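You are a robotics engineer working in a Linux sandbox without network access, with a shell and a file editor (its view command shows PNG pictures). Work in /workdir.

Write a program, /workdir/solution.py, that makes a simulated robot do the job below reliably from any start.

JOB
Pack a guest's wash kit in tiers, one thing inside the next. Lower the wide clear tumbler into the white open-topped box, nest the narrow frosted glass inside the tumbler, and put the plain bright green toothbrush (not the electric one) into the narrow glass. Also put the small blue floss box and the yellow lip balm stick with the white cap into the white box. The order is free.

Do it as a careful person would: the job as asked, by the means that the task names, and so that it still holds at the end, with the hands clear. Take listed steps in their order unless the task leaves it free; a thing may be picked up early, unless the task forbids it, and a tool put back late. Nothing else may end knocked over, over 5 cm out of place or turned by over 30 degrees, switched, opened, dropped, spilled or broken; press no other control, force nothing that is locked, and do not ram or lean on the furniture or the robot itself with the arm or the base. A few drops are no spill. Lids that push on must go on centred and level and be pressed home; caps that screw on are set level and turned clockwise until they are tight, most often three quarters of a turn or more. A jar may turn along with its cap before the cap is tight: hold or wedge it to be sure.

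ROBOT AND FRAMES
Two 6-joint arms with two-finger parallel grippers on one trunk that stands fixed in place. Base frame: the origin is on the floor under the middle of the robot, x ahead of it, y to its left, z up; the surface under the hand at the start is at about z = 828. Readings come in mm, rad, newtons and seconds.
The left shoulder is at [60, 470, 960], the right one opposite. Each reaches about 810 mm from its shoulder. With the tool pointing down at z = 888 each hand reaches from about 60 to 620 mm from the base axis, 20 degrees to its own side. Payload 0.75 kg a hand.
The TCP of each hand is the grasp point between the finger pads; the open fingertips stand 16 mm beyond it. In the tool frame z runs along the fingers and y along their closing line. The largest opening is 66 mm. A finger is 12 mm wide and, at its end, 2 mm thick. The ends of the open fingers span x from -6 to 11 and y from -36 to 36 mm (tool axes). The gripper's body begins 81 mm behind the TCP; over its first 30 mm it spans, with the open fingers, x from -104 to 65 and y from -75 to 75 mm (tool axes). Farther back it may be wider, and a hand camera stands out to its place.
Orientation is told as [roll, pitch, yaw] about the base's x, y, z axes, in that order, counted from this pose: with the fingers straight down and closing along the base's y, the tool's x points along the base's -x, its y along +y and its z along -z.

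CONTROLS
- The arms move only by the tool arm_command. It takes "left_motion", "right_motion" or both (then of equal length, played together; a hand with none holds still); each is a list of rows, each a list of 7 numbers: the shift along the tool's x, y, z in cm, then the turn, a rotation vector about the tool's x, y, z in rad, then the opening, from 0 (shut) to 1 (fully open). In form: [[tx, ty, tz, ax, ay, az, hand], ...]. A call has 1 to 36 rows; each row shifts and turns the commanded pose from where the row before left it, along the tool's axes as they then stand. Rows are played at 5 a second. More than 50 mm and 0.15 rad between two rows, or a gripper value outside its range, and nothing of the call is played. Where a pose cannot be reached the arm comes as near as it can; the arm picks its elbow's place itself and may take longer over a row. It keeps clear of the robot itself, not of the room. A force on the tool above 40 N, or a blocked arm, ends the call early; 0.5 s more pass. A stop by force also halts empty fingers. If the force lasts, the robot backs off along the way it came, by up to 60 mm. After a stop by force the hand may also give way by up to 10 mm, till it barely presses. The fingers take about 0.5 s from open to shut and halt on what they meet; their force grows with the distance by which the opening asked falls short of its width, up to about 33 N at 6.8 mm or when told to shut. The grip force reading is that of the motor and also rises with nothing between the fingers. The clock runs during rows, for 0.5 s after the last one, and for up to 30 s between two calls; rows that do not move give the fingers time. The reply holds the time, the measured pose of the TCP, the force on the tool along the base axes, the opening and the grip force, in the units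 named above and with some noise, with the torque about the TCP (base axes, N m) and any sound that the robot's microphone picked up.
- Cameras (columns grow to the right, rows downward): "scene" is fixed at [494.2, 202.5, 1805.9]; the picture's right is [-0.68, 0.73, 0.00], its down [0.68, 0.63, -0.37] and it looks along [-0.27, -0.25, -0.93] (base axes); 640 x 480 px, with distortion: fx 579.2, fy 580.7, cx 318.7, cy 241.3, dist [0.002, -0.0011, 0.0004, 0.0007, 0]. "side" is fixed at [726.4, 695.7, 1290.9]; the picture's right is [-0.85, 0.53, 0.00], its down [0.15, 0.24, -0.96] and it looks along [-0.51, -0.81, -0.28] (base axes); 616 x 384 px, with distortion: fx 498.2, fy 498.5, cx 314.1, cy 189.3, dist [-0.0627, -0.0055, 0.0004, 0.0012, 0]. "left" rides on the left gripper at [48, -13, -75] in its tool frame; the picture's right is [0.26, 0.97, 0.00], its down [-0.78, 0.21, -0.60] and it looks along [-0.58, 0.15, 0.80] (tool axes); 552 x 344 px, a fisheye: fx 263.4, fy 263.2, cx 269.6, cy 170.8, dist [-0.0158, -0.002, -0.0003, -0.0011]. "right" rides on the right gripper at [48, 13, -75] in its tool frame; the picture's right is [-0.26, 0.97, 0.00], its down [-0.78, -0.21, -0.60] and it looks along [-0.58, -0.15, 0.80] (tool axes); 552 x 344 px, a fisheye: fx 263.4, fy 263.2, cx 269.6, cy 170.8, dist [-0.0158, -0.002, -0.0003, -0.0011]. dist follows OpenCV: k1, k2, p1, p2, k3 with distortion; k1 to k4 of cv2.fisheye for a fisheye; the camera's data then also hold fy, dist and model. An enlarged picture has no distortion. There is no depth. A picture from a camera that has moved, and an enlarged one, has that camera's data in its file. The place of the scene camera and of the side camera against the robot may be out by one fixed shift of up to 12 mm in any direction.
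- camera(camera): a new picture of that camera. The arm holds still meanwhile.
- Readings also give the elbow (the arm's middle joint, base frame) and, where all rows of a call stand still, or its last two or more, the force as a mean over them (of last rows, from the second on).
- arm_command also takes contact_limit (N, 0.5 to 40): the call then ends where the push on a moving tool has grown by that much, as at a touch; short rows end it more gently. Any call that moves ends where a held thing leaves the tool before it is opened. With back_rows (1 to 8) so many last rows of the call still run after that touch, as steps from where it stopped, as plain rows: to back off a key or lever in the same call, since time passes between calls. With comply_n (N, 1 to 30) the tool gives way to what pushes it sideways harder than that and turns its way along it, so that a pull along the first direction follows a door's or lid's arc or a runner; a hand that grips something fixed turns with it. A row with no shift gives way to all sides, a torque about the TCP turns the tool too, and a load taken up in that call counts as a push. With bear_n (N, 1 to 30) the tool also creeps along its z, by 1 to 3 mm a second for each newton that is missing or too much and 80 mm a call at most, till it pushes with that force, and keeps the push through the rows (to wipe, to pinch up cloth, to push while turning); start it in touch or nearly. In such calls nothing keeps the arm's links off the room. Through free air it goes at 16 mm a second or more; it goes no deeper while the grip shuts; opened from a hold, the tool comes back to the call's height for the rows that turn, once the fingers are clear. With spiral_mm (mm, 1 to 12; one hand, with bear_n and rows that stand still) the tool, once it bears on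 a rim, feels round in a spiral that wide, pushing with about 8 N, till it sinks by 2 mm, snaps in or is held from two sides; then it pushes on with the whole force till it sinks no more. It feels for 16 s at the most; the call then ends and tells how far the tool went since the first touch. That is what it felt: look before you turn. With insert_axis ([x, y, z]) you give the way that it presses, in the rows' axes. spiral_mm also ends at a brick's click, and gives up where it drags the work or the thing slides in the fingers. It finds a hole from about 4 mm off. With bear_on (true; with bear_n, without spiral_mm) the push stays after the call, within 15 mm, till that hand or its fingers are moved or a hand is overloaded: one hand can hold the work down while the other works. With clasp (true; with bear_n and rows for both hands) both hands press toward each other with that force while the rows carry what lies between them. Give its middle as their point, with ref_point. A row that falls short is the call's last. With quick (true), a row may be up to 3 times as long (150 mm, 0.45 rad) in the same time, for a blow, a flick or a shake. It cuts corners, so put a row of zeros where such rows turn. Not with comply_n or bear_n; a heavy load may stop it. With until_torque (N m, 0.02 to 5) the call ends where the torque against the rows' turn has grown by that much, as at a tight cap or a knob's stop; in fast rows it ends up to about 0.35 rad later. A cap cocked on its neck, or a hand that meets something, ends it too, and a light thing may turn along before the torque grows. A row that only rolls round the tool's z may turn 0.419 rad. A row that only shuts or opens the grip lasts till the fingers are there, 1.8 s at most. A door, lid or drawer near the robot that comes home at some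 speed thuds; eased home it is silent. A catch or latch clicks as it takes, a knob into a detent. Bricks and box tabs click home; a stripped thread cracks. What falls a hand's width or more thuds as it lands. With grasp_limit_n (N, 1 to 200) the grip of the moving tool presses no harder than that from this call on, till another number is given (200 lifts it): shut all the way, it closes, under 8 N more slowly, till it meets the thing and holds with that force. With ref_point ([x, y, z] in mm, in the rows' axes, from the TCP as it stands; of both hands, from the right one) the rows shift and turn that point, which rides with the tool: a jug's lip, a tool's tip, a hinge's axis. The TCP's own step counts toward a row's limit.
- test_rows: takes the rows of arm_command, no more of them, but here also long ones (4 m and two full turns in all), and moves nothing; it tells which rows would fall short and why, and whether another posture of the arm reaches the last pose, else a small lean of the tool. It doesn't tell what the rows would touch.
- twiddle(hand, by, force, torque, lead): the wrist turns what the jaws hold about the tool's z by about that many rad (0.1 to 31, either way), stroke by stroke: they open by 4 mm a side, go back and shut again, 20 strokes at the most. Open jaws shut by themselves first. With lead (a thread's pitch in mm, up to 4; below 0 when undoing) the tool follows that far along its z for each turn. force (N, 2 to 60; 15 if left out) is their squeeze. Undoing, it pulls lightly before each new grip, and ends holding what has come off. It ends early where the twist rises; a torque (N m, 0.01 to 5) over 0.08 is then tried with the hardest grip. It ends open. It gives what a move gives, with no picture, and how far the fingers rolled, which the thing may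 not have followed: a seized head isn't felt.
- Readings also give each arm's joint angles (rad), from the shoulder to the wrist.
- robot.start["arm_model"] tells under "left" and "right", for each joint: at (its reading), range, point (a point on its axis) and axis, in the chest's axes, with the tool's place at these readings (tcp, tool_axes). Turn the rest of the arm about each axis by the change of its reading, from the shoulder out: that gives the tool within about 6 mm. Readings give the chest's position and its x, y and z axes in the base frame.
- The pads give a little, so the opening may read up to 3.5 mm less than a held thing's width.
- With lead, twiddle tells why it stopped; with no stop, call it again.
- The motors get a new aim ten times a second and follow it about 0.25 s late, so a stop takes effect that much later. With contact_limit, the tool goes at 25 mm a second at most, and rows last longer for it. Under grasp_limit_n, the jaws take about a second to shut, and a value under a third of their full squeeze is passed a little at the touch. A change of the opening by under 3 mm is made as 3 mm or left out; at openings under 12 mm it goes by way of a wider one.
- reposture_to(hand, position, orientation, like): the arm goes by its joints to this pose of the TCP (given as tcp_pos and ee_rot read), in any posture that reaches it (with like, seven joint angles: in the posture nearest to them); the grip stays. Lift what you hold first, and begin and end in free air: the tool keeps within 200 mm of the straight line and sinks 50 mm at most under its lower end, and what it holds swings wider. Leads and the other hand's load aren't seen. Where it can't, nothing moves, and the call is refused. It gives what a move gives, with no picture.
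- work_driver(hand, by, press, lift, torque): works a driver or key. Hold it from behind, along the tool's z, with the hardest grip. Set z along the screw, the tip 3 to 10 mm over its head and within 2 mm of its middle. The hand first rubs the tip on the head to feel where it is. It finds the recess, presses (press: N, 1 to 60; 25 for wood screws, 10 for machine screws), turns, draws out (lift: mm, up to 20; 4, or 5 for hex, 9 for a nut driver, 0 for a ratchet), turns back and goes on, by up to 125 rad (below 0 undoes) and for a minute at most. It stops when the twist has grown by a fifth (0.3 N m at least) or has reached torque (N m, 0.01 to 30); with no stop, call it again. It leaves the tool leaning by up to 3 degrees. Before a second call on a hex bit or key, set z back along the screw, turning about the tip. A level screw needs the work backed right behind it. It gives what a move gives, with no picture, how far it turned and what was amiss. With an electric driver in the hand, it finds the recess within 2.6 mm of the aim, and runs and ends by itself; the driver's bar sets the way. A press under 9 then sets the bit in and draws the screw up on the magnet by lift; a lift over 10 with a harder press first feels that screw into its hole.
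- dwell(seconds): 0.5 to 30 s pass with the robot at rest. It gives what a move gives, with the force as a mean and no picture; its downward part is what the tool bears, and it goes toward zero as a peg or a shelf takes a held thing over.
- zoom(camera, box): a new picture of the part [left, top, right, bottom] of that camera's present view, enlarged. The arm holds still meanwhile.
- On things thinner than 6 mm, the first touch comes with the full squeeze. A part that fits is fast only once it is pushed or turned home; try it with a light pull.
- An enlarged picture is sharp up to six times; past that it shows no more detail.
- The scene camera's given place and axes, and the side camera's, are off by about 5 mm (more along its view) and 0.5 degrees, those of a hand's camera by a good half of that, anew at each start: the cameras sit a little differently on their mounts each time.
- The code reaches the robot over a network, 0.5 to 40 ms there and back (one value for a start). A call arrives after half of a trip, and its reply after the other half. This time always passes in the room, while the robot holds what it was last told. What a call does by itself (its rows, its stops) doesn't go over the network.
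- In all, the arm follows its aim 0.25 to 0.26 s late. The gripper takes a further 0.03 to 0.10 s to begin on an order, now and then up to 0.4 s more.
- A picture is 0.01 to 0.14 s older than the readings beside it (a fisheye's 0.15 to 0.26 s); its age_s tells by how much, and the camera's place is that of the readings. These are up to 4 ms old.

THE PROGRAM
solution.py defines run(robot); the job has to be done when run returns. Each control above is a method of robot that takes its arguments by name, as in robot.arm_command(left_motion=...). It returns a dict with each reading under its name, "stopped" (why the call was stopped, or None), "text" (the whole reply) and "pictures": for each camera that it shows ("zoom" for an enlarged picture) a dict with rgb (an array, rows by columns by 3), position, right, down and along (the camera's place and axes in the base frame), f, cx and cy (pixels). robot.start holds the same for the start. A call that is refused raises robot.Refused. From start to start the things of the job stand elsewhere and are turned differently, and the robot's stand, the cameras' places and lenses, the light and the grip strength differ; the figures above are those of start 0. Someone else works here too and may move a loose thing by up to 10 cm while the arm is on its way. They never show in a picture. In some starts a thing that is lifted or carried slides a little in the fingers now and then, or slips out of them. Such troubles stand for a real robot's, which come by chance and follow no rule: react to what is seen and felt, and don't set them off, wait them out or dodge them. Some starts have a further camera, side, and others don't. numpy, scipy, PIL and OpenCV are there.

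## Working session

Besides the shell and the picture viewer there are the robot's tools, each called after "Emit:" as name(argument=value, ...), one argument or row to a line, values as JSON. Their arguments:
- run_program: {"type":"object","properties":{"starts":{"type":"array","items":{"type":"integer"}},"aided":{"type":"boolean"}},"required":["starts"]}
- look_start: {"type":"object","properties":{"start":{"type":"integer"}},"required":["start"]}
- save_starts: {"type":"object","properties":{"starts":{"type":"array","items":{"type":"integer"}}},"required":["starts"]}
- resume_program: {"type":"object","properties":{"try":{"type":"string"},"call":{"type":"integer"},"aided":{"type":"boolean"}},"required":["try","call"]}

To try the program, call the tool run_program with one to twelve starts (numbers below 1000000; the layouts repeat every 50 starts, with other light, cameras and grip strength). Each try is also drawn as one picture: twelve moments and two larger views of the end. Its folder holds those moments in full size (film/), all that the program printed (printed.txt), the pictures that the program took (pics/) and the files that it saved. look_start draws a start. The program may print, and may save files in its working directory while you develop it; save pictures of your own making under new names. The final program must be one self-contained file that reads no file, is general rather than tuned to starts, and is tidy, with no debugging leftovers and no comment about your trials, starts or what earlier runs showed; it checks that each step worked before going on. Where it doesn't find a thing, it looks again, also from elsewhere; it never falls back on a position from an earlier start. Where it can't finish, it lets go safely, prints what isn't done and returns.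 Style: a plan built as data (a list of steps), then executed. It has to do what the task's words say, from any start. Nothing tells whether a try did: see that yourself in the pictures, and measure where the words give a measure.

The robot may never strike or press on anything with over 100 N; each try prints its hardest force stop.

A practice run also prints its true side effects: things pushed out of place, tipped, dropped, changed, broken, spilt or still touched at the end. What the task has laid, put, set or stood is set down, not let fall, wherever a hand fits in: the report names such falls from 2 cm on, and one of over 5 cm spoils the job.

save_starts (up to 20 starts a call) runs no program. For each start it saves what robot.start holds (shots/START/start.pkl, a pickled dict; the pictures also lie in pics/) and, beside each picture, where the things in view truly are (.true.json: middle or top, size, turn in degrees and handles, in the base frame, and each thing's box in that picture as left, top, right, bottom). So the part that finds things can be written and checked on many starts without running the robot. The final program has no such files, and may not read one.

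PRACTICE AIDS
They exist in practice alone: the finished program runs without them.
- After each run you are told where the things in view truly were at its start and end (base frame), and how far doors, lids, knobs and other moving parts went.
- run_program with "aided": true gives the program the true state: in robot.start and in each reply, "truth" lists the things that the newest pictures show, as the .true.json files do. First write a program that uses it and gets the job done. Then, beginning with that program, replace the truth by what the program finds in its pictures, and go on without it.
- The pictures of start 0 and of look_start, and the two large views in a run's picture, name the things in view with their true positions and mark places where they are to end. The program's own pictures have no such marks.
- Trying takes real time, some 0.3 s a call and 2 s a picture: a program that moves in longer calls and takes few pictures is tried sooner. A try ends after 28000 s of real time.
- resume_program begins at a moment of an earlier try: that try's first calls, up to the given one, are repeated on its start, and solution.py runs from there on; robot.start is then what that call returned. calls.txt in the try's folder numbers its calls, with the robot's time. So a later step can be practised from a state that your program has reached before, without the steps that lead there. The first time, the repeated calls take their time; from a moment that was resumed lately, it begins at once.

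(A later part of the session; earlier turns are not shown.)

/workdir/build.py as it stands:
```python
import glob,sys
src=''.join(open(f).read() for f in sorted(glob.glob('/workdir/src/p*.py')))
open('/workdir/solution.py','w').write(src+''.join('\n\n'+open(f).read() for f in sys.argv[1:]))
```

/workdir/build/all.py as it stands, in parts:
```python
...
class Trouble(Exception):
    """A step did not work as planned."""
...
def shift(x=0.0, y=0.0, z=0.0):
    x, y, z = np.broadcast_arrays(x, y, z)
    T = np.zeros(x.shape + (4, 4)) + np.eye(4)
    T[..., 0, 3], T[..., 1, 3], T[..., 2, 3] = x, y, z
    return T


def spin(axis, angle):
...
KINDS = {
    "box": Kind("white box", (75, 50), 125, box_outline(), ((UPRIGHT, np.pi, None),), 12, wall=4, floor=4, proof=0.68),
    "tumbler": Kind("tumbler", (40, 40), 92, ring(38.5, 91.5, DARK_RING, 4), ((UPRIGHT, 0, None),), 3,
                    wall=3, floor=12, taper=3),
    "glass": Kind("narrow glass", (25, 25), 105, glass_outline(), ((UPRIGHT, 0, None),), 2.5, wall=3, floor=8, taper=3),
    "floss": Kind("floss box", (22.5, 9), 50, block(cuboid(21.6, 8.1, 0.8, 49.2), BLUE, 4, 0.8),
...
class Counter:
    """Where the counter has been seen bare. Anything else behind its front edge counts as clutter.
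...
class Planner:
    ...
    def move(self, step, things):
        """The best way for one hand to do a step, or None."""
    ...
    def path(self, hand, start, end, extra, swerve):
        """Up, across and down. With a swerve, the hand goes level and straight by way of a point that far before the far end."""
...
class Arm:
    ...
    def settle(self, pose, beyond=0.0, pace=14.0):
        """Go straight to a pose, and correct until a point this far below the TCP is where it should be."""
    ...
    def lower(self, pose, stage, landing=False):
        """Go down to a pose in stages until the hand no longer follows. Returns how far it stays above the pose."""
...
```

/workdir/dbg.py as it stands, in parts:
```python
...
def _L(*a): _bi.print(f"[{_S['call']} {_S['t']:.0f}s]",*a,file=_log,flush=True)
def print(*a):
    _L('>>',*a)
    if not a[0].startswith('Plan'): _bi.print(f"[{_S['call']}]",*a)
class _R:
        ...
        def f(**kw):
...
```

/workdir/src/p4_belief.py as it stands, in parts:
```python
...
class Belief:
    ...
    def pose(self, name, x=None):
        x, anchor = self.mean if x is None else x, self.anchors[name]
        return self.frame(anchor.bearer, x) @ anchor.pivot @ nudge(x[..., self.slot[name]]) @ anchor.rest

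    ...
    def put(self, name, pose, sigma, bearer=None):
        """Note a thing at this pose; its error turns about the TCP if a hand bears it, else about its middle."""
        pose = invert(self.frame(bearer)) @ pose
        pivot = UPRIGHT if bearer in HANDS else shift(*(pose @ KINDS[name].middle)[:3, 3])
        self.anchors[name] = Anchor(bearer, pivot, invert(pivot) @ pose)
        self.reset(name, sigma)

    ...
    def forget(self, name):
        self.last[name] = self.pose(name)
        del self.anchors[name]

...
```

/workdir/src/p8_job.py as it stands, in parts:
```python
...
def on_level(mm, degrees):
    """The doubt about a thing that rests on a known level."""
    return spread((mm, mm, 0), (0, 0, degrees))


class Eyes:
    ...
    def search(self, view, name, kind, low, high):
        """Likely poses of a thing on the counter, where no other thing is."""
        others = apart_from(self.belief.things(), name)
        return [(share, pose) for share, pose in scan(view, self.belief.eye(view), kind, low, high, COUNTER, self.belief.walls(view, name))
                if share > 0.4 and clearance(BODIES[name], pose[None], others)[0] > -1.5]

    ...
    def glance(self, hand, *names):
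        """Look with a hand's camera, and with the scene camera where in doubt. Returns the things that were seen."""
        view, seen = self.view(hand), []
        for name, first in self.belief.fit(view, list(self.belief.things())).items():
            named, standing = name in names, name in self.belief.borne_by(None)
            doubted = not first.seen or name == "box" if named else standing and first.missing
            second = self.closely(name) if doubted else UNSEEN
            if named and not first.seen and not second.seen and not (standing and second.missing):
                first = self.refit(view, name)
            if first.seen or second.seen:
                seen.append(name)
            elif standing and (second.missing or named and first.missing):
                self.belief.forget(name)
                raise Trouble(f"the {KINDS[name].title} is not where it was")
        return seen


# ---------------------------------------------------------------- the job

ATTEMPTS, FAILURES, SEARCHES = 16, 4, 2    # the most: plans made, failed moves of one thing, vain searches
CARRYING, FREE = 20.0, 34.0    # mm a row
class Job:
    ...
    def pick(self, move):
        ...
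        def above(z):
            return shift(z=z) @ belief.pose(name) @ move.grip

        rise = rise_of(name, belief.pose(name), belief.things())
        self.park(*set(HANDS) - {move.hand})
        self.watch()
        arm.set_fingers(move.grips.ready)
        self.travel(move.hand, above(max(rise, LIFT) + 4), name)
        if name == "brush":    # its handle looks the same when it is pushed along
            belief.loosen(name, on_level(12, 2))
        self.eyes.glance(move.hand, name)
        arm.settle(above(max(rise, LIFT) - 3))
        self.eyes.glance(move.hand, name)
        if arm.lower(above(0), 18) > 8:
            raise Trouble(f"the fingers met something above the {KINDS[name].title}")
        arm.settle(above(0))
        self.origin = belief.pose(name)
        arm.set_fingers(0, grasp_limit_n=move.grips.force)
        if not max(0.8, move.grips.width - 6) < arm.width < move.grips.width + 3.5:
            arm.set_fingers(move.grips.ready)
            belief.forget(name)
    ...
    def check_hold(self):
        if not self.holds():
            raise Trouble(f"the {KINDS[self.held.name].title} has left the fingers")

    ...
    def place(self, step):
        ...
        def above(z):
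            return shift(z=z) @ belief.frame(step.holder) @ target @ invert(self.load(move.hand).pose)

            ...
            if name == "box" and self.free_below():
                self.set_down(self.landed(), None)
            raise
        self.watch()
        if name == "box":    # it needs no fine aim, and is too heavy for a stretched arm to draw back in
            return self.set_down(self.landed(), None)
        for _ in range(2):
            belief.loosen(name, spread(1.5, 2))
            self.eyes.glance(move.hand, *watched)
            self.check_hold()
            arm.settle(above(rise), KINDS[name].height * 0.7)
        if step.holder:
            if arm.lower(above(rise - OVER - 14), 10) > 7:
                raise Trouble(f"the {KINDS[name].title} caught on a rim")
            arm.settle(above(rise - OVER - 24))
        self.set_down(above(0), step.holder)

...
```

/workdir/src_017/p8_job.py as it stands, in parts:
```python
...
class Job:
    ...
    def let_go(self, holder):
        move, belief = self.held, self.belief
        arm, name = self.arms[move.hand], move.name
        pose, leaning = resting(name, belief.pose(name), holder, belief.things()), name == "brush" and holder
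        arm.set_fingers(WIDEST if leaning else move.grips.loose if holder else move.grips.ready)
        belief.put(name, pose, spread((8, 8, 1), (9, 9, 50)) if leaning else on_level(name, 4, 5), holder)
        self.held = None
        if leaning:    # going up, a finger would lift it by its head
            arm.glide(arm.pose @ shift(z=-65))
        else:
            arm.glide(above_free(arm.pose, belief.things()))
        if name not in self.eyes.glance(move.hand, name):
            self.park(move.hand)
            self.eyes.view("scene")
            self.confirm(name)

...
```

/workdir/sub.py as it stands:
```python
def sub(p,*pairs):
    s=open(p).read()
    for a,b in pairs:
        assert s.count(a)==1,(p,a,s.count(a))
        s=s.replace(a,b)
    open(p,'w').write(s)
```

View /workdir/v/a.png

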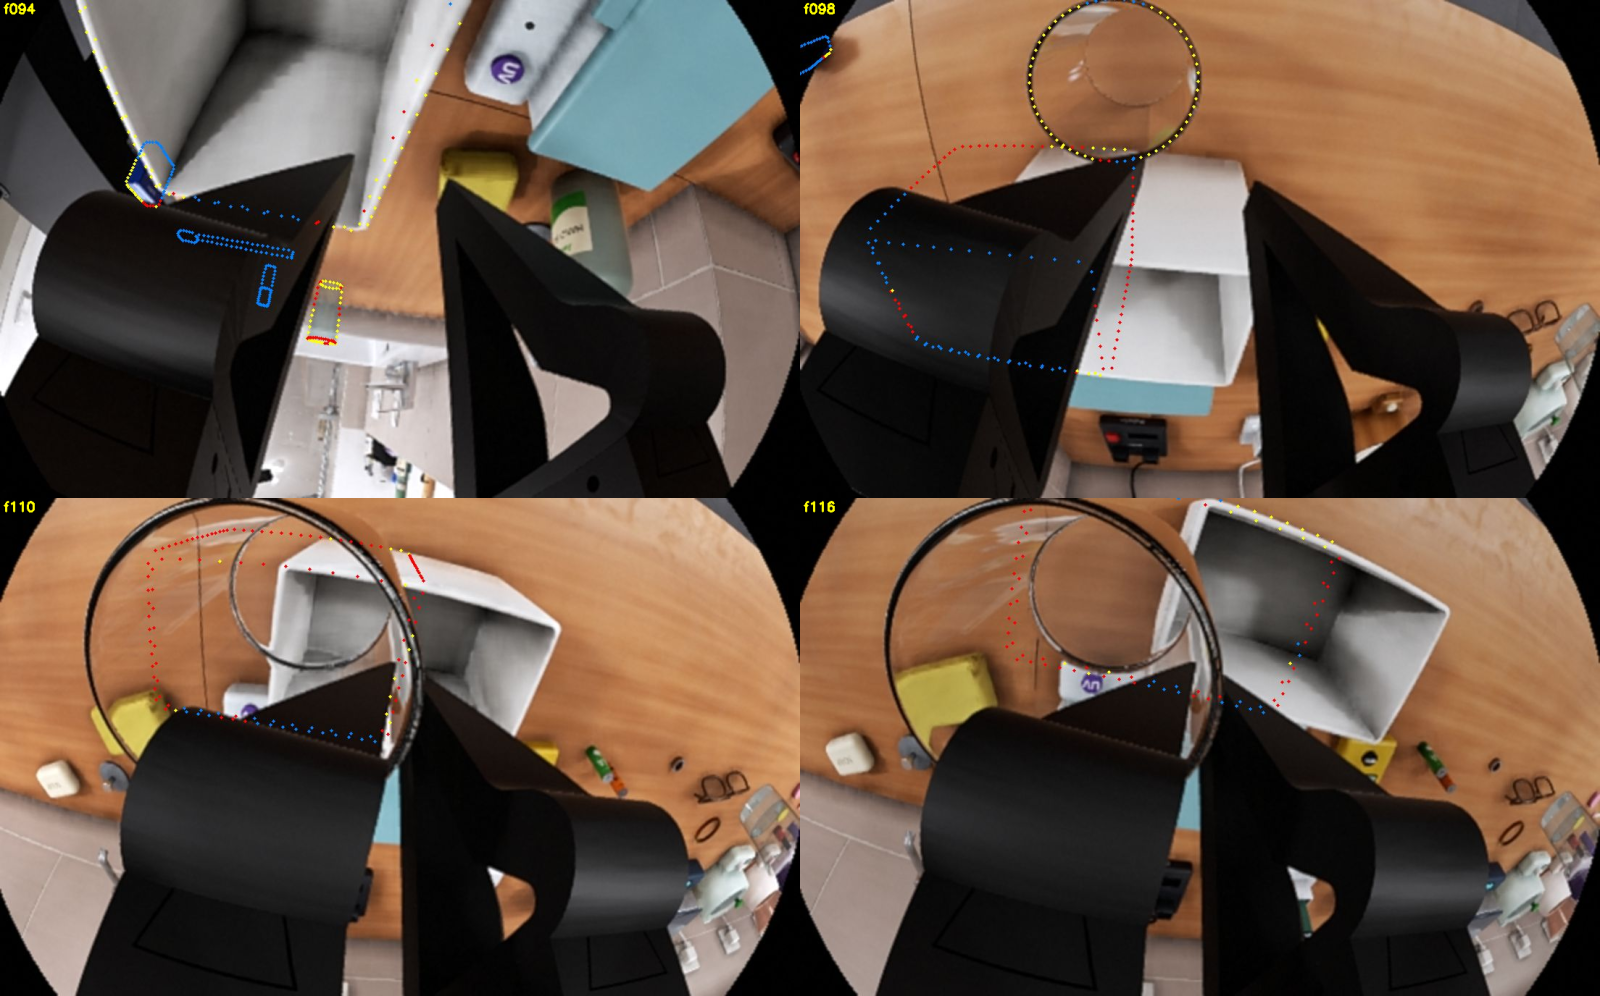

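```bash
cd /workdir; cat > t32.py <<'EOF'
import glob,re,collections
short={'box':'box','tumbler':'tum','glass':'gla','floss':'flo','balm':'bal','brush':'bru'}
tot=collections.Counter()
for d in sorted(glob.glob('runs/01[78]_*')+glob.glob('runs/027_*')+glob.glob('runs/03[78]_*')):
    L=open(d+'/log.txt').read().split('\n')
    mode=None
    for l in L:
        m=re.search(r'PICK (\w+)',l)
        if m: mode,name,fits,head='pick',short[m[1]],[],l; continue
        m=re.search(r'PLACE put .* into',l)
        if m: mode,name,fits,head='place','box',[],l; continue
        if 'PLACE' in l: mode=None
        if mode and ' fit ' in l:
            m=re.search(r'fit (\w) .*?'+name+r':([\d.]+)/([\d.]+)([!?]?)',l)
            if m: fits.append((m[1],m[2],m[3],m[4]))
            elif re.search(r'fit [lr]',l): fits.append(('h','0','0','?'))
        if mode and ' lower ' in l:
            tot[mode,name]+=1
            # last two hand glances
            idx=[i for i,f in enumerate(fits) if f[0]!='s']
            if not any(f[3]=='' for f in fits[-4:]):
                print(d[5:],head[:50],' '.join(f"{a}{b}/{c}{e}" for a,b,c,e in fits))
            mode=None
print(tot)
EOF
python3 t32.py | cut -c1-230; echo; grep -E "fit [lr] .*box:[0-9.]+/[0-9.]+!" runs/01[78]_*/log.txt runs/027_*/log.txt runs/03[78]_*/log.txt | grep -v start109 | cut -c1-140
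```

```text
038_start109 [108 174s] PLACE put the tumbler into the white bo l0.8/0.16? l0.8/0.14? l0.9/0.27? l0.7/0.20? l0.7/0.23? l0.6/0.32? l0.7/0.21? l0.7/0.21? l0.8/0.32?
038_start109 [124 191s] PLACE put the tumbler into the white bo l0.7/0.26? l0.7/0.26? l0.8/0.32? l0.7/0.28? l0.7/0.26? l0.8/0.30?
038_start109 [179 259s] PLACE put the tumbler into the white bo l0.6/0.22? l0.6/0.21? l0.8/0.17! l0.7/0.28? l0.7/0.28? l0.8/0.32? l0.6/0.24? l0.6/0.24? l0.8/0.29?
038_start109 [196 281s] PLACE put the tumbler into the white bo l0.7/0.28? l0.7/0.28? l0.9/0.30? l0.7/0.28? l0.7/0.28? l0.8/0.29?
038_start109 [249 351s] PLACE put the tumbler into the white bo l0.6/0.05? l0.6/0.05? l0.6/0.11? l0.7/0.21? l0.7/0.24? l0.7/0.33? l0.7/0.23? l0.7/0.23? l0.8/0.19?
038_start109 [267 378s] PLACE put the tumbler into the white bo l0.7/0.22? l0.7/0.24? l0.8/0.25? l0.7/0.24? l0.7/0.25? l0.6/0.38?
038_start109 [328 451s] PLACE put the tumbler into the white bo l0.6/0.18? l0.6/0.18? l0.7/0.15? l0.7/0.25? l0.7/0.25? l0.6/0.42? l0.7/0.31? l0.7/0.31? l0.7/0.31?
038_start109 [347 472s] PLACE put the tumbler into the white bo l0.7/0.28? l0.7/0.25? l0.8/0.24? l0.6/0.26? l0.6/0.26? l0.6/0.40?
Counter({('place', 'box'): 273, ('pick', 'box'): 111, ('pick', 'gla'): 92, ('pick', 'bal'): 90, ('pick', 'flo'): 89, ('pick', 'tum'): 87, ('pick', 'bru'): 53})

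runs/017_start17/log.txt:[460 690s]   fit l box:0.5/0.02! tum:0.6/0.03? gla:0.7/0.21? jump 0.0  held [459.2   8.8 958.4] tilt 1.6 true [456.
runs/017_start33/log.txt:[101 176s]   fit l box:0.4/0.23! tum:0.7/1.00 gla:1.0/0.33! bal:0.3/0.93? bru:1.0/0.66 jump 3.4 
runs/017_start33/log.txt:[105 178s]   fit l box:0.4/0.20! tum:0.8/0.92 gla:1.0/0.00! bru:0.6/0.60 jump 1.2 
runs/017_start33/log.txt:[112 183s]   fit l box:0.5/0.17! tum:0.8/0.90 gla:1.0/0.36? bru:0.6/0.58 jump 0.6 
runs/017_start36/log.txt:[345 498s]   fit l box:0.5/0.10! tum:0.6/0.03? gla:0.7/0.28? bru:0.6/0.97 jump 0.2  held [466.8 129.2 905.9] tilt 1
runs/017_start37/log.txt:[82 163s]   fit l box:0.5/0.32! flo:1.0/0.97 jump 0.5  held [524.2 128.9 904.1] tilt 45.7 true [517.0, 133.0, 905.0
runs/017_start37/log.txt:[190 312s]   fit l box:0.6/0.26! flo:1.0/0.94 jump 0.6  held [458.8 158.6 880.3] tilt 0.9 true [452.0, 159.0, 881.0
runs/017_start37/log.txt:[192 314s]   fit l box:0.6/0.21! flo:1.0/0.94 jump 0.4  held [459.3 159.4 873.8] tilt 0.3 true [452.0, 160.0, 875.0
runs/017_start37/log.txt:[201 324s]   fit l box:0.8/0.32! flo:1.0/0.96 jump 2.8 
runs/017_start39/log.txt:[344 524s]   fit r box:0.4/0.13! tum:0.5/0.03? gla:0.8/0.20? jump 0.0  held [ 502.5 -112.3  904.8] tilt 1.9 true [5
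runs/018_start50/log.txt:[70 144s]   fit l box:0.7/0.03! bru:0.3/0.06? jump 0.0 
runs/018_start51/log.txt:[410 588s]   fit l box:0.6/0.11! tum:0.7/0.00? gla:0.5/0.25? bru:0.9/0.87 jump 0.2  held [421.1 116.5 906.5] tilt 2
runs/018_start52/log.txt:[104 184s]   fit l box:0.9/0.29! tum:0.8/0.84 gla:0.2/0.09? flo:0.5/0.96 jump 1.1 
runs/018_start52/log.txt:[109 187s]   fit l box:1.0/0.30! tum:0.8/0.92 flo:0.5/0.96 jump 0.6 
runs/018_start52/log.txt:[209 311s]   fit l box:0.5/0.22! gla:0.3/0.33? flo:1.0/0.69 bru:0.8/0.37? jump 1.6  held [359.5 -60.6 880. ] tilt 0
runs/018_start52/log.txt:[213 314s]   fit l box:0.5/0.32! flo:1.0/0.77 bru:0.8/0.38? jump 0.4  held [358.5 -60.7 873.1] tilt 0.3 true [353.0
runs/018_start52/log.txt:[224 326s]   fit l box:1.0/0.23! flo:0.9/0.81 bal:1.0/0.48? bru:0.9/0.51? jump 2.4 
runs/018_start55/log.txt:[155 290s]   fit l box:0.6/0.31! flo:0.9/0.76 bru:0.4/0.80 jump 1.1  held [366.7  20.7 876.8] tilt 5.4 true [367.0,
runs/018_start57/log.txt:[317 492s]   fit r box:0.5/0.29! gla:1.0/0.33! jump 0.0  held [461.4  80.3 903.3] tilt 0.3 true [457.0, 83.0, 902.0
runs/018_start57/log.txt:[323 496s]   fit r box:0.6/0.29! gla:1.0/0.35! jump 0.0  held [460.   80.1 898.4] tilt 0.1 true [458.0, 83.0, 898.0
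runs/018_start57/log.txt:[400 596s]   fit l box:0.5/0.12! gla:0.6/0.41? bru:0.4/0.83 jump 0.2  held [541.9 126.6 905.1] tilt 1.2 true [537.0
runs/018_start60/log.txt:[66 143s]   fit r box:0.5/0.06! jump 0.0 
runs/027_start114/log.txt:[80 162s]   fit l box:0.8/0.18! flo:0.6/0.40? bru:0.5/0.69 jump 1.1 
runs/027_start114/log.txt:[84 164s]   fit l box:0.8/0.18! flo:0.7/0.38? bru:0.5/0.00? jump 0.0 
runs/027_start115/log.txt:[346 493s]   fit l box:0.5/0.23! gla:0.7/0.17? bru:1.0/0.74 jump 0.3  held [496.3  35.7 912.2] tilt 1.0 true [495.
runs/027_start116/log.txt:[296 462s]   fit r box:0.7/0.29! gla:1.0/0.74 bru:1.0/0.86 jump 1.9  held [ 476.5 -238.5  894.4] tilt 0.9 true [47
runs/027_start118/log.txt:[218 338s]   fit r box:0.5/0.31! bal:1.0/0.98 jump 1.7 
runs/027_start119/log.txt:[184 275s]   fit l box:0.5/0.33! flo:1.0/0.80 bru:0.9/0.54? jump 0.7  held [343.9 -39.6 879.8] tilt 1.4 true [341.
runs/027_start119/log.txt:[189 279s]   fit l box:0.6/0.29! flo:1.0/0.70 bru:0.8/0.54? jump 0.4  held [339.7 -38.9 873.2] tilt 0.8 true [337.
runs/027_start120/log.txt:[37 103s]   fit r box:0.8/0.00! gla:1.0/0.78 flo:0.5/0.68 bal:0.3/0.92? bru:0.5/0.62 jump 1.3 
runs/027_start120/log.txt:[74 183s]   fit r box:0.4/0.34! gla:0.8/0.24! jump 0.0 
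runs/027_start120/log.txt:[366 601s]   fit r box:0.8/0.31! bru:0.9/0.89 jump 0.5 
runs/027_start120/log.txt:[373 609s]   fit r box:0.5/0.29! bru:0.9/0.82 jump 0.6  held [334.7 -18.  861.5] tilt 89.9 true [333.0, -22.0, 862
runs/027_start86/log.txt:[353 507s]   fit l box:0.5/0.14! tum:0.7/0.03? gla:0.5/0.29? bru:0.6/0.97 jump 0.3  held [457.8 119.4 904. ] tilt 1
runs/027_start88/log.txt:[158 283s]   fit l box:0.9/0.29! flo:0.9/0.96 bru:0.3/1.00 jump 2.4 
runs/027_start89/log.txt:[238 408s]   fit r box:0.6/0.30! tum:0.5/0.60 bal:1.0/0.88 jump 0.5 
runs/027_start89/log.txt:[345 542s]   fit r box:0.5/0.10! tum:0.6/0.03? gla:0.6/0.04? jump 0.0  held [ 500.6 -110.2  907.1] tilt 2.1 true [5
runs/037_start50/log.txt:[196 313s]   fit r box:0.5/0.31! bal:1.0/0.74 bru:1.0/0.82 jump 0.7 
runs/037_start50/log.txt:[314 485s]   fit r box:0.5/0.39! gla:1.0/0.31! jump 0.0  held [575.5 -44.  892.8] tilt 0.8 true [581.0, -46.0, 892.
runs/037_start50/log.txt:[327 494s]   fit r box:1.0/0.28! gla:1.0/0.53? jump 0.0  held [400.2  81.8 898.9] tilt 0.0 true [406.0, 81.0, 899.0
runs/037_start50/log.txt:[338 504s]   fit r box:1.0/0.40! gla:1.0/0.49? jump 0.0 
runs/037_start60/log.txt:[344 528s]   fit r box:0.4/0.32! tum:0.9/0.69 gla:1.0/0.32? jump 0.3 
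runs/038_start100/log.txt:[217 341s]   fit r box:0.5/0.29! bal:0.9/0.71 jump 0.5  held [360.2  40.9 887.6] tilt 0.5 true [366.0, 42.0, 882.0
runs/038_start100/log.txt:[220 342s]   fit r box:0.5/0.20! bal:0.9/0.67 jump 0.1  held [359.8  41.4 882.2] tilt 0.1 true [366.0, 42.0, 877.0
runs/038_start100/log.txt:[289 445s]   fit r box:0.4/0.21! gla:1.0/0.61 jump 0.9 
runs/038_start100/log.txt:[303 460s]   fit r box:0.5/0.26! gla:1.0/0.44? jump 0.0  held [575.5 -46.7 893.4] tilt 0.5 true [581.0, -45.0, 893
runs/038_start101/log.txt:[410 574s]   fit l box:0.5/0.16! tum:0.7/0.02? gla:0.7/0.31? flo:0.3/0.00? bru:0.9/0.81 jump 0.4  held [419.4 114.
runs/038_start102/log.txt:[95 174s]   fit l box:0.9/0.29! tum:0.7/0.93 bru:1.0/0.25! jump 0.4 
runs/038_start102/log.txt:[99 176s]   fit l box:0.8/0.22! tum:0.8/0.80 gla:0.2/0.00? flo:0.5/0.96 bru:0.6/0.60 jump 1.5 
runs/038_start102/log.txt:[102 177s]   fit l box:0.8/0.21! tum:0.8/0.84 gla:0.2/0.10? flo:0.6/1.00 bru:0.5/0.61 jump 0.6 
runs/038_start102/log.txt:[230 366s]   fit r box:0.5/0.31! tum:0.3/0.88 flo:1.0/0.96 bal:1.0/0.94 bru:0.5/0.56 jump 0.5 
runs/038_start103/log.txt:[376 539s]   fit l box:0.5/0.11! tum:0.6/0.03? gla:0.6/0.40? jump 0.0  held [437.   83.5 906.4] tilt 1.9 true [440
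runs/038_start105/log.txt:[104 163s]   fit r box:0.4/0.26! jump 0.0 
runs/038_start106/log.txt:[438 602s]   fit l box:0.5/0.12! tum:0.6/0.06? gla:0.6/0.33? bru:0.8/0.94 jump 0.5  held [463.1  93.6 904.9] tilt 
runs/038_start107/log.txt:[322 485s]   fit r box:0.5/0.25! gla:1.0/0.37? jump 0.0  held [460.8  80.9 904.2] tilt 0.3 true [462.0, 83.0, 903.
runs/038_start107/log.txt:[326 486s]   fit r box:0.5/0.24! gla:1.0/0.37? jump 0.0  held [459.4  80.2 898.2] tilt 0.0 true [460.0, 81.0, 897.
runs/038_start108/log.txt:[172 262s]   fit l box:0.5/0.30! gla:0.7/0.34! flo:0.9/0.84 bal:0.2/0.00? bru:0.8/0.56 jump 0.4  held [341.  -38.2
runs/038_start111/log.txt:[107 185s]   fit l box:0.4/0.29! jump 0.0 
```

```bash
cd /workdir; sed -i 's/fits\[-4:\]/fits[last:]/; s/idx=\[i for i,f in enumerate(fits) if f\[0\]!=.s.\]/pass/' t32.py; python3 - <<'EOF'
s=open('/workdir/t32.py').read()
s=s.replace("        if mode and ' fit ' in l:","        if mode and ' settle ' in l: marks.append(len(fits))\n        if mode and ' fit ' in l:").replace("mode=None\n    for l","mode=None; marks=[]\n    for l")
s=s.replace("            pass\n","            last=marks[-1] if mode=='pick' else marks[-2]\n")
open('/workdir/t32.py','w').write(s)
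EOF
python3 t32.py | grep -v start109 | cut -c1-230; awk -F'[][ ]' '$2>=405 && $2<=475' runs/038_start109/log.txt | grep -vE "settle|fingers|lower" | cut -c1-170 | head -60
```

```text
Counter({('place', 'box'): 273, ('pick', 'box'): 111, ('pick', 'gla'): 92, ('pick', 'bal'): 90, ('pick', 'flo'): 89, ('pick', 'tum'): 87, ('pick', 'bru'): 53})
[405 562s]   fit l box:0.7/0.13! tum:0.2/1.00? flo:1.0/0.80 jump 0.3  held [ 449.6  280.7 1023.1] tilt 7.3 true [446.0, 284.0, 1023.0] 9
[405 562s]   fit l box:0.7/0.13! jump 0.0 
[405 562s]   fit l box:0.7/0.20! jump 0.0 
[405 562s] >> Trouble: the white box is not where it was
[407 562s]   fit l tum:0.2/1.00? flo:1.0/0.76 jump 0.2  held [ 449.5  281.  1023.3] tilt 7.3 true [446.0, 284.0, 1024.0] 9
[411 577s]   fit l tum:1.0/0.95 gla:0.3/0.00? flo:1.0/0.74 bal:1.0/1.00 bru:0.4/0.58 jump 0.4  held [289.5 140.4 994.3] tilt 3.4 true [285.0, 144.0, 994.0] 2
[411 577s] PLACE put the floss box back
[413 582s]   fit l tum:1.0/0.88 flo:1.0/0.72 bal:1.0/0.96 bru:0.5/0.53? jump 0.3  held [291.7 141.  953. ] tilt 0.2 true [287.0, 145.0, 953.0] 2
[416 584s]   fit l tum:0.3/0.81? flo:1.0/0.70 bal:0.6/0.97 bru:0.4/0.48? jump 0.8  held [288.8 139.  880.2] tilt 1.8 true [286.0, 143.0, 880.0] 2
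[418 585s]   fit l tum:0.3/0.76? flo:1.0/0.70 bal:0.6/0.96 bru:0.5/0.68 jump 1.2  held [289.8 139.6 873.5] tilt 0.5 true [287.0, 144.0, 873.0] 1
[424 592s] LETGO floss [290.3 138.4 828.3]
[427 595s]   fit l tum:0.4/0.55? flo:1.0/0.81 bal:0.6/0.83 bru:0.8/0.60 jump 1.8 
[431 603s]   fit s flo:1.0/0.89 jump 0.7 
[435 615s]   fit l tum:0.3/0.67? flo:1.0/0.54? bal:1.0/0.79 bru:0.3/0.48? jump 1.1 
[435 615s]   fit l box:0.8/0.87 jump 0.5 
[437 625s] >> Plan: put the floss box into the white box; move the lip balm to where it is easier to take; put the lip balm into the white box; set the tumbler aside; put
[437 625s] PICK floss left lean 0 cost 7.3 from [290.1 139.1 828. ] to [493.4 493.8 841. ]
[439 625s]   fit s flo:1.0/0.91 jump 0.1 
[443 651s]   fit l tum:1.0/0.65 flo:1.0/0.96 jump 0.8 
[445 653s]   fit l flo:1.0/0.85 jump 0.1 
[447 654s]   fit l flo:1.0/0.81 jump 0.1 
[453 662s]   fit l flo:0.9/0.63 jump 1.1  held [289.8 138.5 872.8] tilt 1.0 true [287.0, 142.0, 873.0] 0
[453 662s] PLACE put the floss box into the white box
[453 662s] >> Trouble: there is no room to put the floss box into the white box
[454 662s] PLACE put the floss box into the white box
[454 662s] >> Trouble: there is no room to put the floss box into the white box
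[455 662s] PLACE set the floss box aside
[461 686s]   fit l flo:0.9/0.70 bru:0.5/0.63 jump 1.0  held [360.2 159.1 880.4] tilt 0.7 true [357.0, 163.0, 881.0] 1
[463 687s]   fit l flo:0.9/0.74 bal:0.4/0.17? bru:0.5/0.58 jump 0.4  held [361.2 159.5 874. ] tilt 0.3 true [358.0, 163.0, 874.0] 0
[469 694s] LETGO floss [361.3 157.1 827.4]
[472 697s]   fit l flo:1.0/0.89 bru:0.3/0.74 jump 0.9 
[475 709s] >> Plan: put the floss box into the white box; move the lip balm to where it is easier to take; put the lip balm into the white box; set the tumbler aside; put
[475 709s] PICK floss left lean 0 cost 6.9 from [360.9 156.5 828. ] to [493.4 493.9 841. ]
```

```bash
cd /workdir; cat > /tmp/e.py <<'EOF'
import sys; sys.path.insert(0,'/workdir')
from sub import sub
sub('/workdir/src/p8_job.py',
 ('''            elif standing and (second.missing or named and first.missing):
                self.belief.forget(name)
                raise Trouble(f"the {KINDS[name].title} is not where it was")
        return seen
''','''            elif standing and (second.missing or named and first.missing):
                self.give_up(name)
        return seen

    def give_up(self, name):
        """Forget where a thing is, so that it is looked for anew."""
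        self.belief.forget(name)
        raise Trouble(f"the {KINDS[name].title} is not where it was")
'''),
 ('''        self.eyes.glance(move.hand, name)
        if arm.lower(above(0), 18) > 8:
''','''        if name not in self.eyes.glance(move.hand, name):
            self.eyes.give_up(name)
        if arm.lower(above(0), 18) > 8:
'''),
 ('''            self.eyes.glance(move.hand, *watched)
            self.check_hold()
            arm.settle(above(rise), KINDS[name].height * 0.7)
        if step.holder:
''','''            seen = self.eyes.glance(move.hand, *watched)
            self.check_hold()
            arm.settle(above(rise), KINDS[name].height * 0.7)
        if step.holder:
            if "box" not in seen:
                self.eyes.give_up("box")
'''))
EOF
python3 /tmp/e.py; cat inj.py | head -40; cat > inj2.py <<'EOF'
_lg=Job.let_go
_N={'box':0,'other':0}
def _lg2(s,h,**k):
    name=s.held.name
    _lg(s,h,**k)
    if h is None and (name=='box' and _N['box']==0 or name!='box' and _N['other']==0):
        _N['box' if name=='box' else 'other']+=1
        T=s.belief.pose(name); s.belief.put(name,shift(-8,-60)@T@spin(Z,0.1),on_level(1,1)); _L('INJECT false place for',name)
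Job.let_go=_lg2
EOF
python3 build.py dbg.py inj2.py
```

```text
# practice only: drop things on purpose to exercise the recovery
_J={}; _DROP={'balm':1}
_wrap(Job,'place',lambda s,st:_J.update(job=s,step=st))
_wrap(Eyes,'tinted',None,lambda s,r,n,c:_L('>> tinted',n,c,r))
_pass=Arm.pass_through
def _pass2(s,path,pace,touching):
    job=_J.get('job'); name=job and job.held and job.held.hand==s.hand and job.held.name
    if name in _DROP and touching and _J['step'].name==name and _J['step'].holder:
        _DROP.pop(name); _L('>> INJECT',name,s.belief.pose(name)[:3,3])
        s.set_fingers(min(WIDEST,s.width+9)); s.set_fingers(0); raise Trouble('dropped')
    return _pass(s,path,pace,touching)
Arm.pass_through=_pass2
```

Emit:
run_program(
  starts=[109,159],
  aided=true,
)

```text
start 109: the program ran to its end; ended at 756 s after 470 calls; force stops 0; side effects: none; picture: runs/039_start109/film.png
truly, at the start (base frame, mm): rinsing cup middle [396.0, 232.0, 874.0], turned -17.0 degrees; brush box middle [540.0, 64.0, 890.0], turned 162.0 degrees; toothbrush glass middle [486.0, -181.0, 881.0], turned 138.0 degrees; toothbrush middle [334.0, -70.0, 833.0], turned -90.0 degrees; floss box middle [286.0, 144.0, 853.0], turned 98.0 degrees; lip balm middle [380.0, -160.0, 856.0], turned -90.0 degrees; lip balm cap middle [380.0, -160.0, 881.0], turned -90.0 degrees
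truly, at the end (base frame, mm): rinsing cup middle [544.0, 78.0, 878.0], turned -128.0 degrees; brush box middle [521.0, 85.0, 890.0], turned 161.0 degrees; toothbrush glass middle [546.0, 76.0, 897.0], turned -121.0 degrees; toothbrush middle [554.0, 93.0, 945.0], turned 64.0 degrees; floss box middle [489.0, 120.0, 857.0], turned 162.0 degrees; lip balm middle [475.0, 98.0, 860.0], turned 143.0 degrees; ultraviolet box lid middle [634.0, 420.0, 885.0], turned to -0.0 degrees (shut 0.0, open 100.0); ultraviolet box middle [616.0, 420.0, 853.0], turned -90.0 degrees
truly, parts that move: ultraviolet box start button slides from 0 (shut) to 3 (open) mm: -0 at the start, -0 to -0 on the way, -0 at the end; ultraviolet box lid turns from 0 (shut) to 100 (open) degrees: -0 at the start, -0 to -0 on the way, -0 at the end; soap dispenser pump slides from 0 (shut) to 14 (open) mm: -0 at the start, -0 to -0 on the way, -0 at the end; battery tester test button slides from 0 (shut) to 3 (open) mm: -0 at the start, -0 to -0 on the way, -0 at the end; battery charger power switch turns from 0 (shut) to 12 (open) degrees: -0 at the start, -0 to -0 on the way, -0 at the end; basin tap lever turns from 0 (shut) to 26 (open) degrees: -0 at the start, -0 to -0 on the way, -0 at the end; top vanity drawer slides from 0 (shut) to 350 (open) mm: 0 at the start, 0 to 0 on the way, 0 at the end; middle vanity drawer slides from 0 (shut) to 350 (open) mm: 0 at the start, 0 to 0 on the way, 0 at the end
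[96] Trouble: the white box is not where it was
[116] Trouble: the tumbler is not where it was
[470] The wash kit is packed.

start 159: the program ran to its end; ended at 699 s after 460 calls; force stops 0; side effects: none; picture: runs/039_start159/film.png
truly, at the start (base frame, mm): rinsing cup middle [396.0, 232.0, 874.0], turned -17.0 degrees; brush box middle [540.0, 64.0, 890.0], turned 162.0 degrees; toothbrush glass middle [486.0, -181.0, 881.0], turned 138.0 degrees; toothbrush middle [334.0, -70.0, 833.0], turned -90.0 degrees; floss box middle [286.0, 144.0, 853.0], turned 98.0 degrees; lip balm middle [380.0, -160.0, 856.0], turned -90.0 degrees; lip balm cap middle [380.0, -160.0, 881.0], turned -90.0 degrees; ultraviolet box start button middle [563.0, 340.0, 861.0], slid to -0.0 (shut 0.0, open 3.0); soap dispenser pump middle [688.0, 220.0, 988.0], slid to -0.0 (shut 0.0, open 14.0); cleaning sponge middle [600.0, 190.0, 843.0]
truly, at the end (base frame, mm): rinsing cup middle [545.0, 57.0, 878.0], turned -94.0 degrees; brush box middle [522.0, 66.0, 890.0], turned 161.0 degrees; toothbrush glass middle [544.0, 57.0, 897.0], turned 61.0 degrees; toothbrush middle [548.0, 57.0, 946.0], turned 27.0 degrees; floss box middle [475.0, 60.0, 857.0], turned 159.0 degrees; lip balm middle [470.0, 84.0, 860.0], turned 159.0 degrees; ultraviolet box start button middle [563.0, 340.0, 861.0], slid to -0.0 (shut 0.0, open 3.0); ultraviolet box lid middle [634.0, 420.0, 885.0], turned to -0.0 degrees (shut 0.0, open 100.0); ultraviolet box middle [616.0, 420.0, 853.0], turned -90.0 degrees
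truly, parts that move: ultraviolet box start button slides from 0 (shut) to 3 (open) mm: -0 at the start, -0 to -0 on the way, -0 at the end; soap dispenser pump slides from 0 (shut) to 14 (open) mm: -0 at the start, -0 to -0 on the way, -0 at the end; ultraviolet box lid turns from 0 (shut) to 100 (open) degrees: -0 at the start, -0 to -0 on the way, -0 at the end; top vanity drawer slides from 0 (shut) to 350 (open) mm: 0 at the start, 0 to 0 on the way, 0 at the end; battery tester test button slides from 0 (shut) to 3 (open) mm: -0 at the start, -0 to -0 on the way, -0 at the end; battery charger power switch turns from 0 (shut) to 12 (open) degrees: -0 at the start, -0 to -0 on the way, -0 at the end
[65] Trouble: the tumbler is not where it was
[102] Trouble: the white box is not where it was
[460] The wash kit is packed.
```

```bash
cd /workdir; for s in 109 159; do echo == $s; awk -F'[][ ]' '$2>=55 && $2<=150' runs/039_start$s/log.txt | grep -E "INJECT|>>|PICK|PLACE|LETGO" | cut -c1-150; done; cp -r src src_039
```

```text
== 109
[58 121s] LETGO tumbler [346.7 460.6 825.8]
[61 124s] INJECT false place for tumbler
[61 124s] PICK box left lean 30 cost 2.5 from [541.9  62.1 828. ] to [460. 380. 828.]
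[81 141s] PLACE bring the white box within reach
[91 157s] LETGO box [460.  379.8 828.7]
[94 161s] INJECT false place for box
[94 161s] PICK tumbler left lean 0 cost 2.8 from [338.4 400.3 828. ] to [453.8 294.3 832. ]
[96 161s] >> Trouble: the white box is not where it was
[110 209s] >> Plan: put the tumbler into the white box; put the floss box into the white box; move the lip balm to where it is easier to take; put the
[110 209s] PICK tumbler left lean 0 cost 2.7 from [338.4 400.3 828. ] to [460.5 353.5 832. ]
[116 230s] >> Trouble: the tumbler is not where it was
[125 254s] >> Plan: put the tumbler into the white box; put the floss box into the white box; move the lip balm to where it is easier to take; put the
[125 254s] PICK tumbler left lean 0 cost 3.4 from [345.7 460.4 828. ] to [460.1 353.9 832. ]
[142 290s] PLACE put the tumbler into the white box
== 159
[60 127s] LETGO tumbler [324.  377.5 826.9]
[63 131s] INJECT false place for tumbler
[63 131s] PICK box left lean 40 cost 2.8 from [536.1  62.5 828. ] to [460. 380. 828.]
[65 131s] >> Trouble: the tumbler is not where it was
[69 140s] >> Plan: bring the white box within reach; put the tumbler into the white box; put the floss box into the white box; move the lip balm to wh
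[69 140s] PICK box left lean 30 cost 4.1 from [536.2  62.4 828. ] to [400. 200. 828.]
[87 184s] PLACE bring the white box within reach
[96 198s] LETGO box [401.3 199.  828.4]
[100 201s] INJECT false place for box
[100 201s] PICK tumbler left lean 10 cost 3.5 from [321.6 376.  828. ] to [370.5 125.4 832. ]
[102 201s] >> Trouble: the white box is not where it was
[105 208s] >> Plan: put the tumbler into the white box; put the floss box into the white box; move the lip balm to where it is easier to take; put the
[105 208s] PICK tumbler left lean 0 cost 3.3 from [321.5 376.  828. ] to [423.8 210.5 832. ]
[120 247s] PLACE put the tumbler into the white box
[150 285s] LETGO tumbler [425.8 207.1 830.5]
```

```bash
cd /workdir; sed -i "s/shift(-8,-60)@T/shift(-8,75)@T/; s/or name!='box' and _N\['other'\]==0//" inj2.py; python3 build.py dbg.py inj2.py
```

```text
(no output)
```

Emit:
run_program(
  starts=[109],
  aided=true,
)

```text
start 109: the program ran to its end; ended at 770 s after 502 calls; force stops 0; side effects: none; picture: runs/040_start109/film.png
truly, at the start (base frame, mm): rinsing cup middle [396.0, 232.0, 874.0], turned -17.0 degrees; brush box middle [540.0, 64.0, 890.0], turned 162.0 degrees; toothbrush glass middle [486.0, -181.0, 881.0], turned 138.0 degrees; toothbrush middle [334.0, -70.0, 833.0], turned -90.0 degrees; floss box middle [286.0, 144.0, 853.0], turned 98.0 degrees; lip balm middle [380.0, -160.0, 856.0], turned -90.0 degrees; lip balm cap middle [380.0, -160.0, 881.0], turned -90.0 degrees
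truly, at the end (base frame, mm): rinsing cup middle [543.0, 79.0, 878.0], turned 2.0 degrees; brush box middle [520.0, 87.0, 890.0], turned 162.0 degrees; toothbrush glass middle [543.0, 78.0, 897.0], turned -137.0 degrees; toothbrush middle [547.0, 97.0, 945.0], turned 67.0 degrees; floss box middle [488.0, 123.0, 857.0], turned 161.0 degrees; lip balm middle [468.0, 105.0, 860.0], turned 172.0 degrees; ultraviolet box lid middle [634.0, 420.0, 885.0], turned to -0.0 degrees (shut 0.0, open 100.0); ultraviolet box middle [616.0, 420.0, 853.0], turned -90.0 degrees
truly, parts that move: ultraviolet box start button slides from 0 (shut) to 3 (open) mm: -0 at the start, -0 to -0 on the way, -0 at the end; ultraviolet box lid turns from 0 (shut) to 100 (open) degrees: -0 at the start, -0 to -0 on the way, -0 at the end; soap dispenser pump slides from 0 (shut) to 14 (open) mm: -0 at the start, -0 to -0 on the way, -0 at the end; battery tester test button slides from 0 (shut) to 3 (open) mm: -0 at the start, -0 to -0 on the way, -0 at the end; battery charger power switch turns from 0 (shut) to 12 (open) degrees: -0 at the start, -0 to -0 on the way, -0 at the end; electric toothbrush power button slides from 0 (shut) to 3 (open) mm: -0 at the start, -0 to -0 on the way, -0 at the end; basin tap lever turns from 0 (shut) to 26 (open) degrees: -0 at the start, -0 to -0 on the way, -0 at the end; top vanity drawer slides from 0 (shut) to 350 (open) mm: 0 at the start, 0 to 0 on the way, 0 at the end
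[121] Trouble: the white box is not where it was
[502] The wash kit is packed.
```

```bash
cd /workdir; awk -F'[][ ]' '$2>=92 && $2<=165' runs/040_start109/log.txt | grep -E "INJECT|>>|PICK|PLACE|LETGO|box:" | cut -c1-130; python3 build.py dbg.py
```

```text
[92 161s]   fit l box:0.4/0.81 gla:1.0/0.45? flo:0.5/0.85 jump 1.4 
[92 161s] INJECT false place for box
[92 161s] PICK tumbler left lean 0 cost 3.4 from [346.8 459.5 828. ] to [454. 429. 832.]
[97 176s]   fit l box:0.3/0.17? tum:0.9/0.91 flo:0.3/1.00 jump 0.5 
[99 178s]   fit l box:0.2/0.10? tum:0.7/0.98 jump 0.3 
[101 179s]   fit l box:0.2/0.05? tum:0.8/0.91 jump 0.3 
[107 186s] PLACE put the tumbler into the white box
[110 196s]   fit l box:0.6/0.29? tum:0.7/0.77 jump 0.4  held [ 427.3  427.  1028.9] tilt 2.4 true [422.0, 428.0, 1030.0] 3
[110 196s]   fit l box:0.6/0.29? jump 0.0 
[110 196s]   fit l box:0.7/0.41? jump 0.0 
[114 203s]   fit l box:0.7/0.05? tum:0.6/0.73 jump 1.1  held [ 455.4  428.2 1021.2] tilt 1.0 true [450.0, 432.0, 1022.0] 3
[114 203s]   fit l box:0.7/0.03? jump 0.0 
[114 203s]   fit l box:0.9/0.21! jump 0.0 
[117 206s]   fit l box:0.7/0.00? tum:0.8/0.60 jump 0.4  held [ 453.8  429.3 1015.7] tilt 0.7 true [448.0, 433.0, 1017.0] 5
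[117 206s]   fit l box:0.7/0.05? jump 0.0 
[117 206s]   fit l box:0.9/0.30? jump 0.0 
[121 211s] >> Trouble: the white box is not where it was
[129 226s] PLACE put the tumbler back
[143 243s] LETGO tumbler [349.4 457.  823.8]
[154 268s]   fit l box:0.8/0.84 jump 0.5 
[156 272s]   fit l box:0.9/0.90 jump 0.3 
[158 283s] >> Plan: put the tumbler into the white box; put the floss box into the white box; move the lip balm to where it is eas
[158 283s] PICK tumbler left lean 0 cost 3.4 from [348.8 454.4 828. ] to [459.8 354.7 832. ]
[163 301s]   fit l box:0.6/0.69 tum:0.9/0.93 jump 0.5 
[165 303s]   fit l box:0.3/0.86 tum:0.8/0.93 jump 0.5 
```

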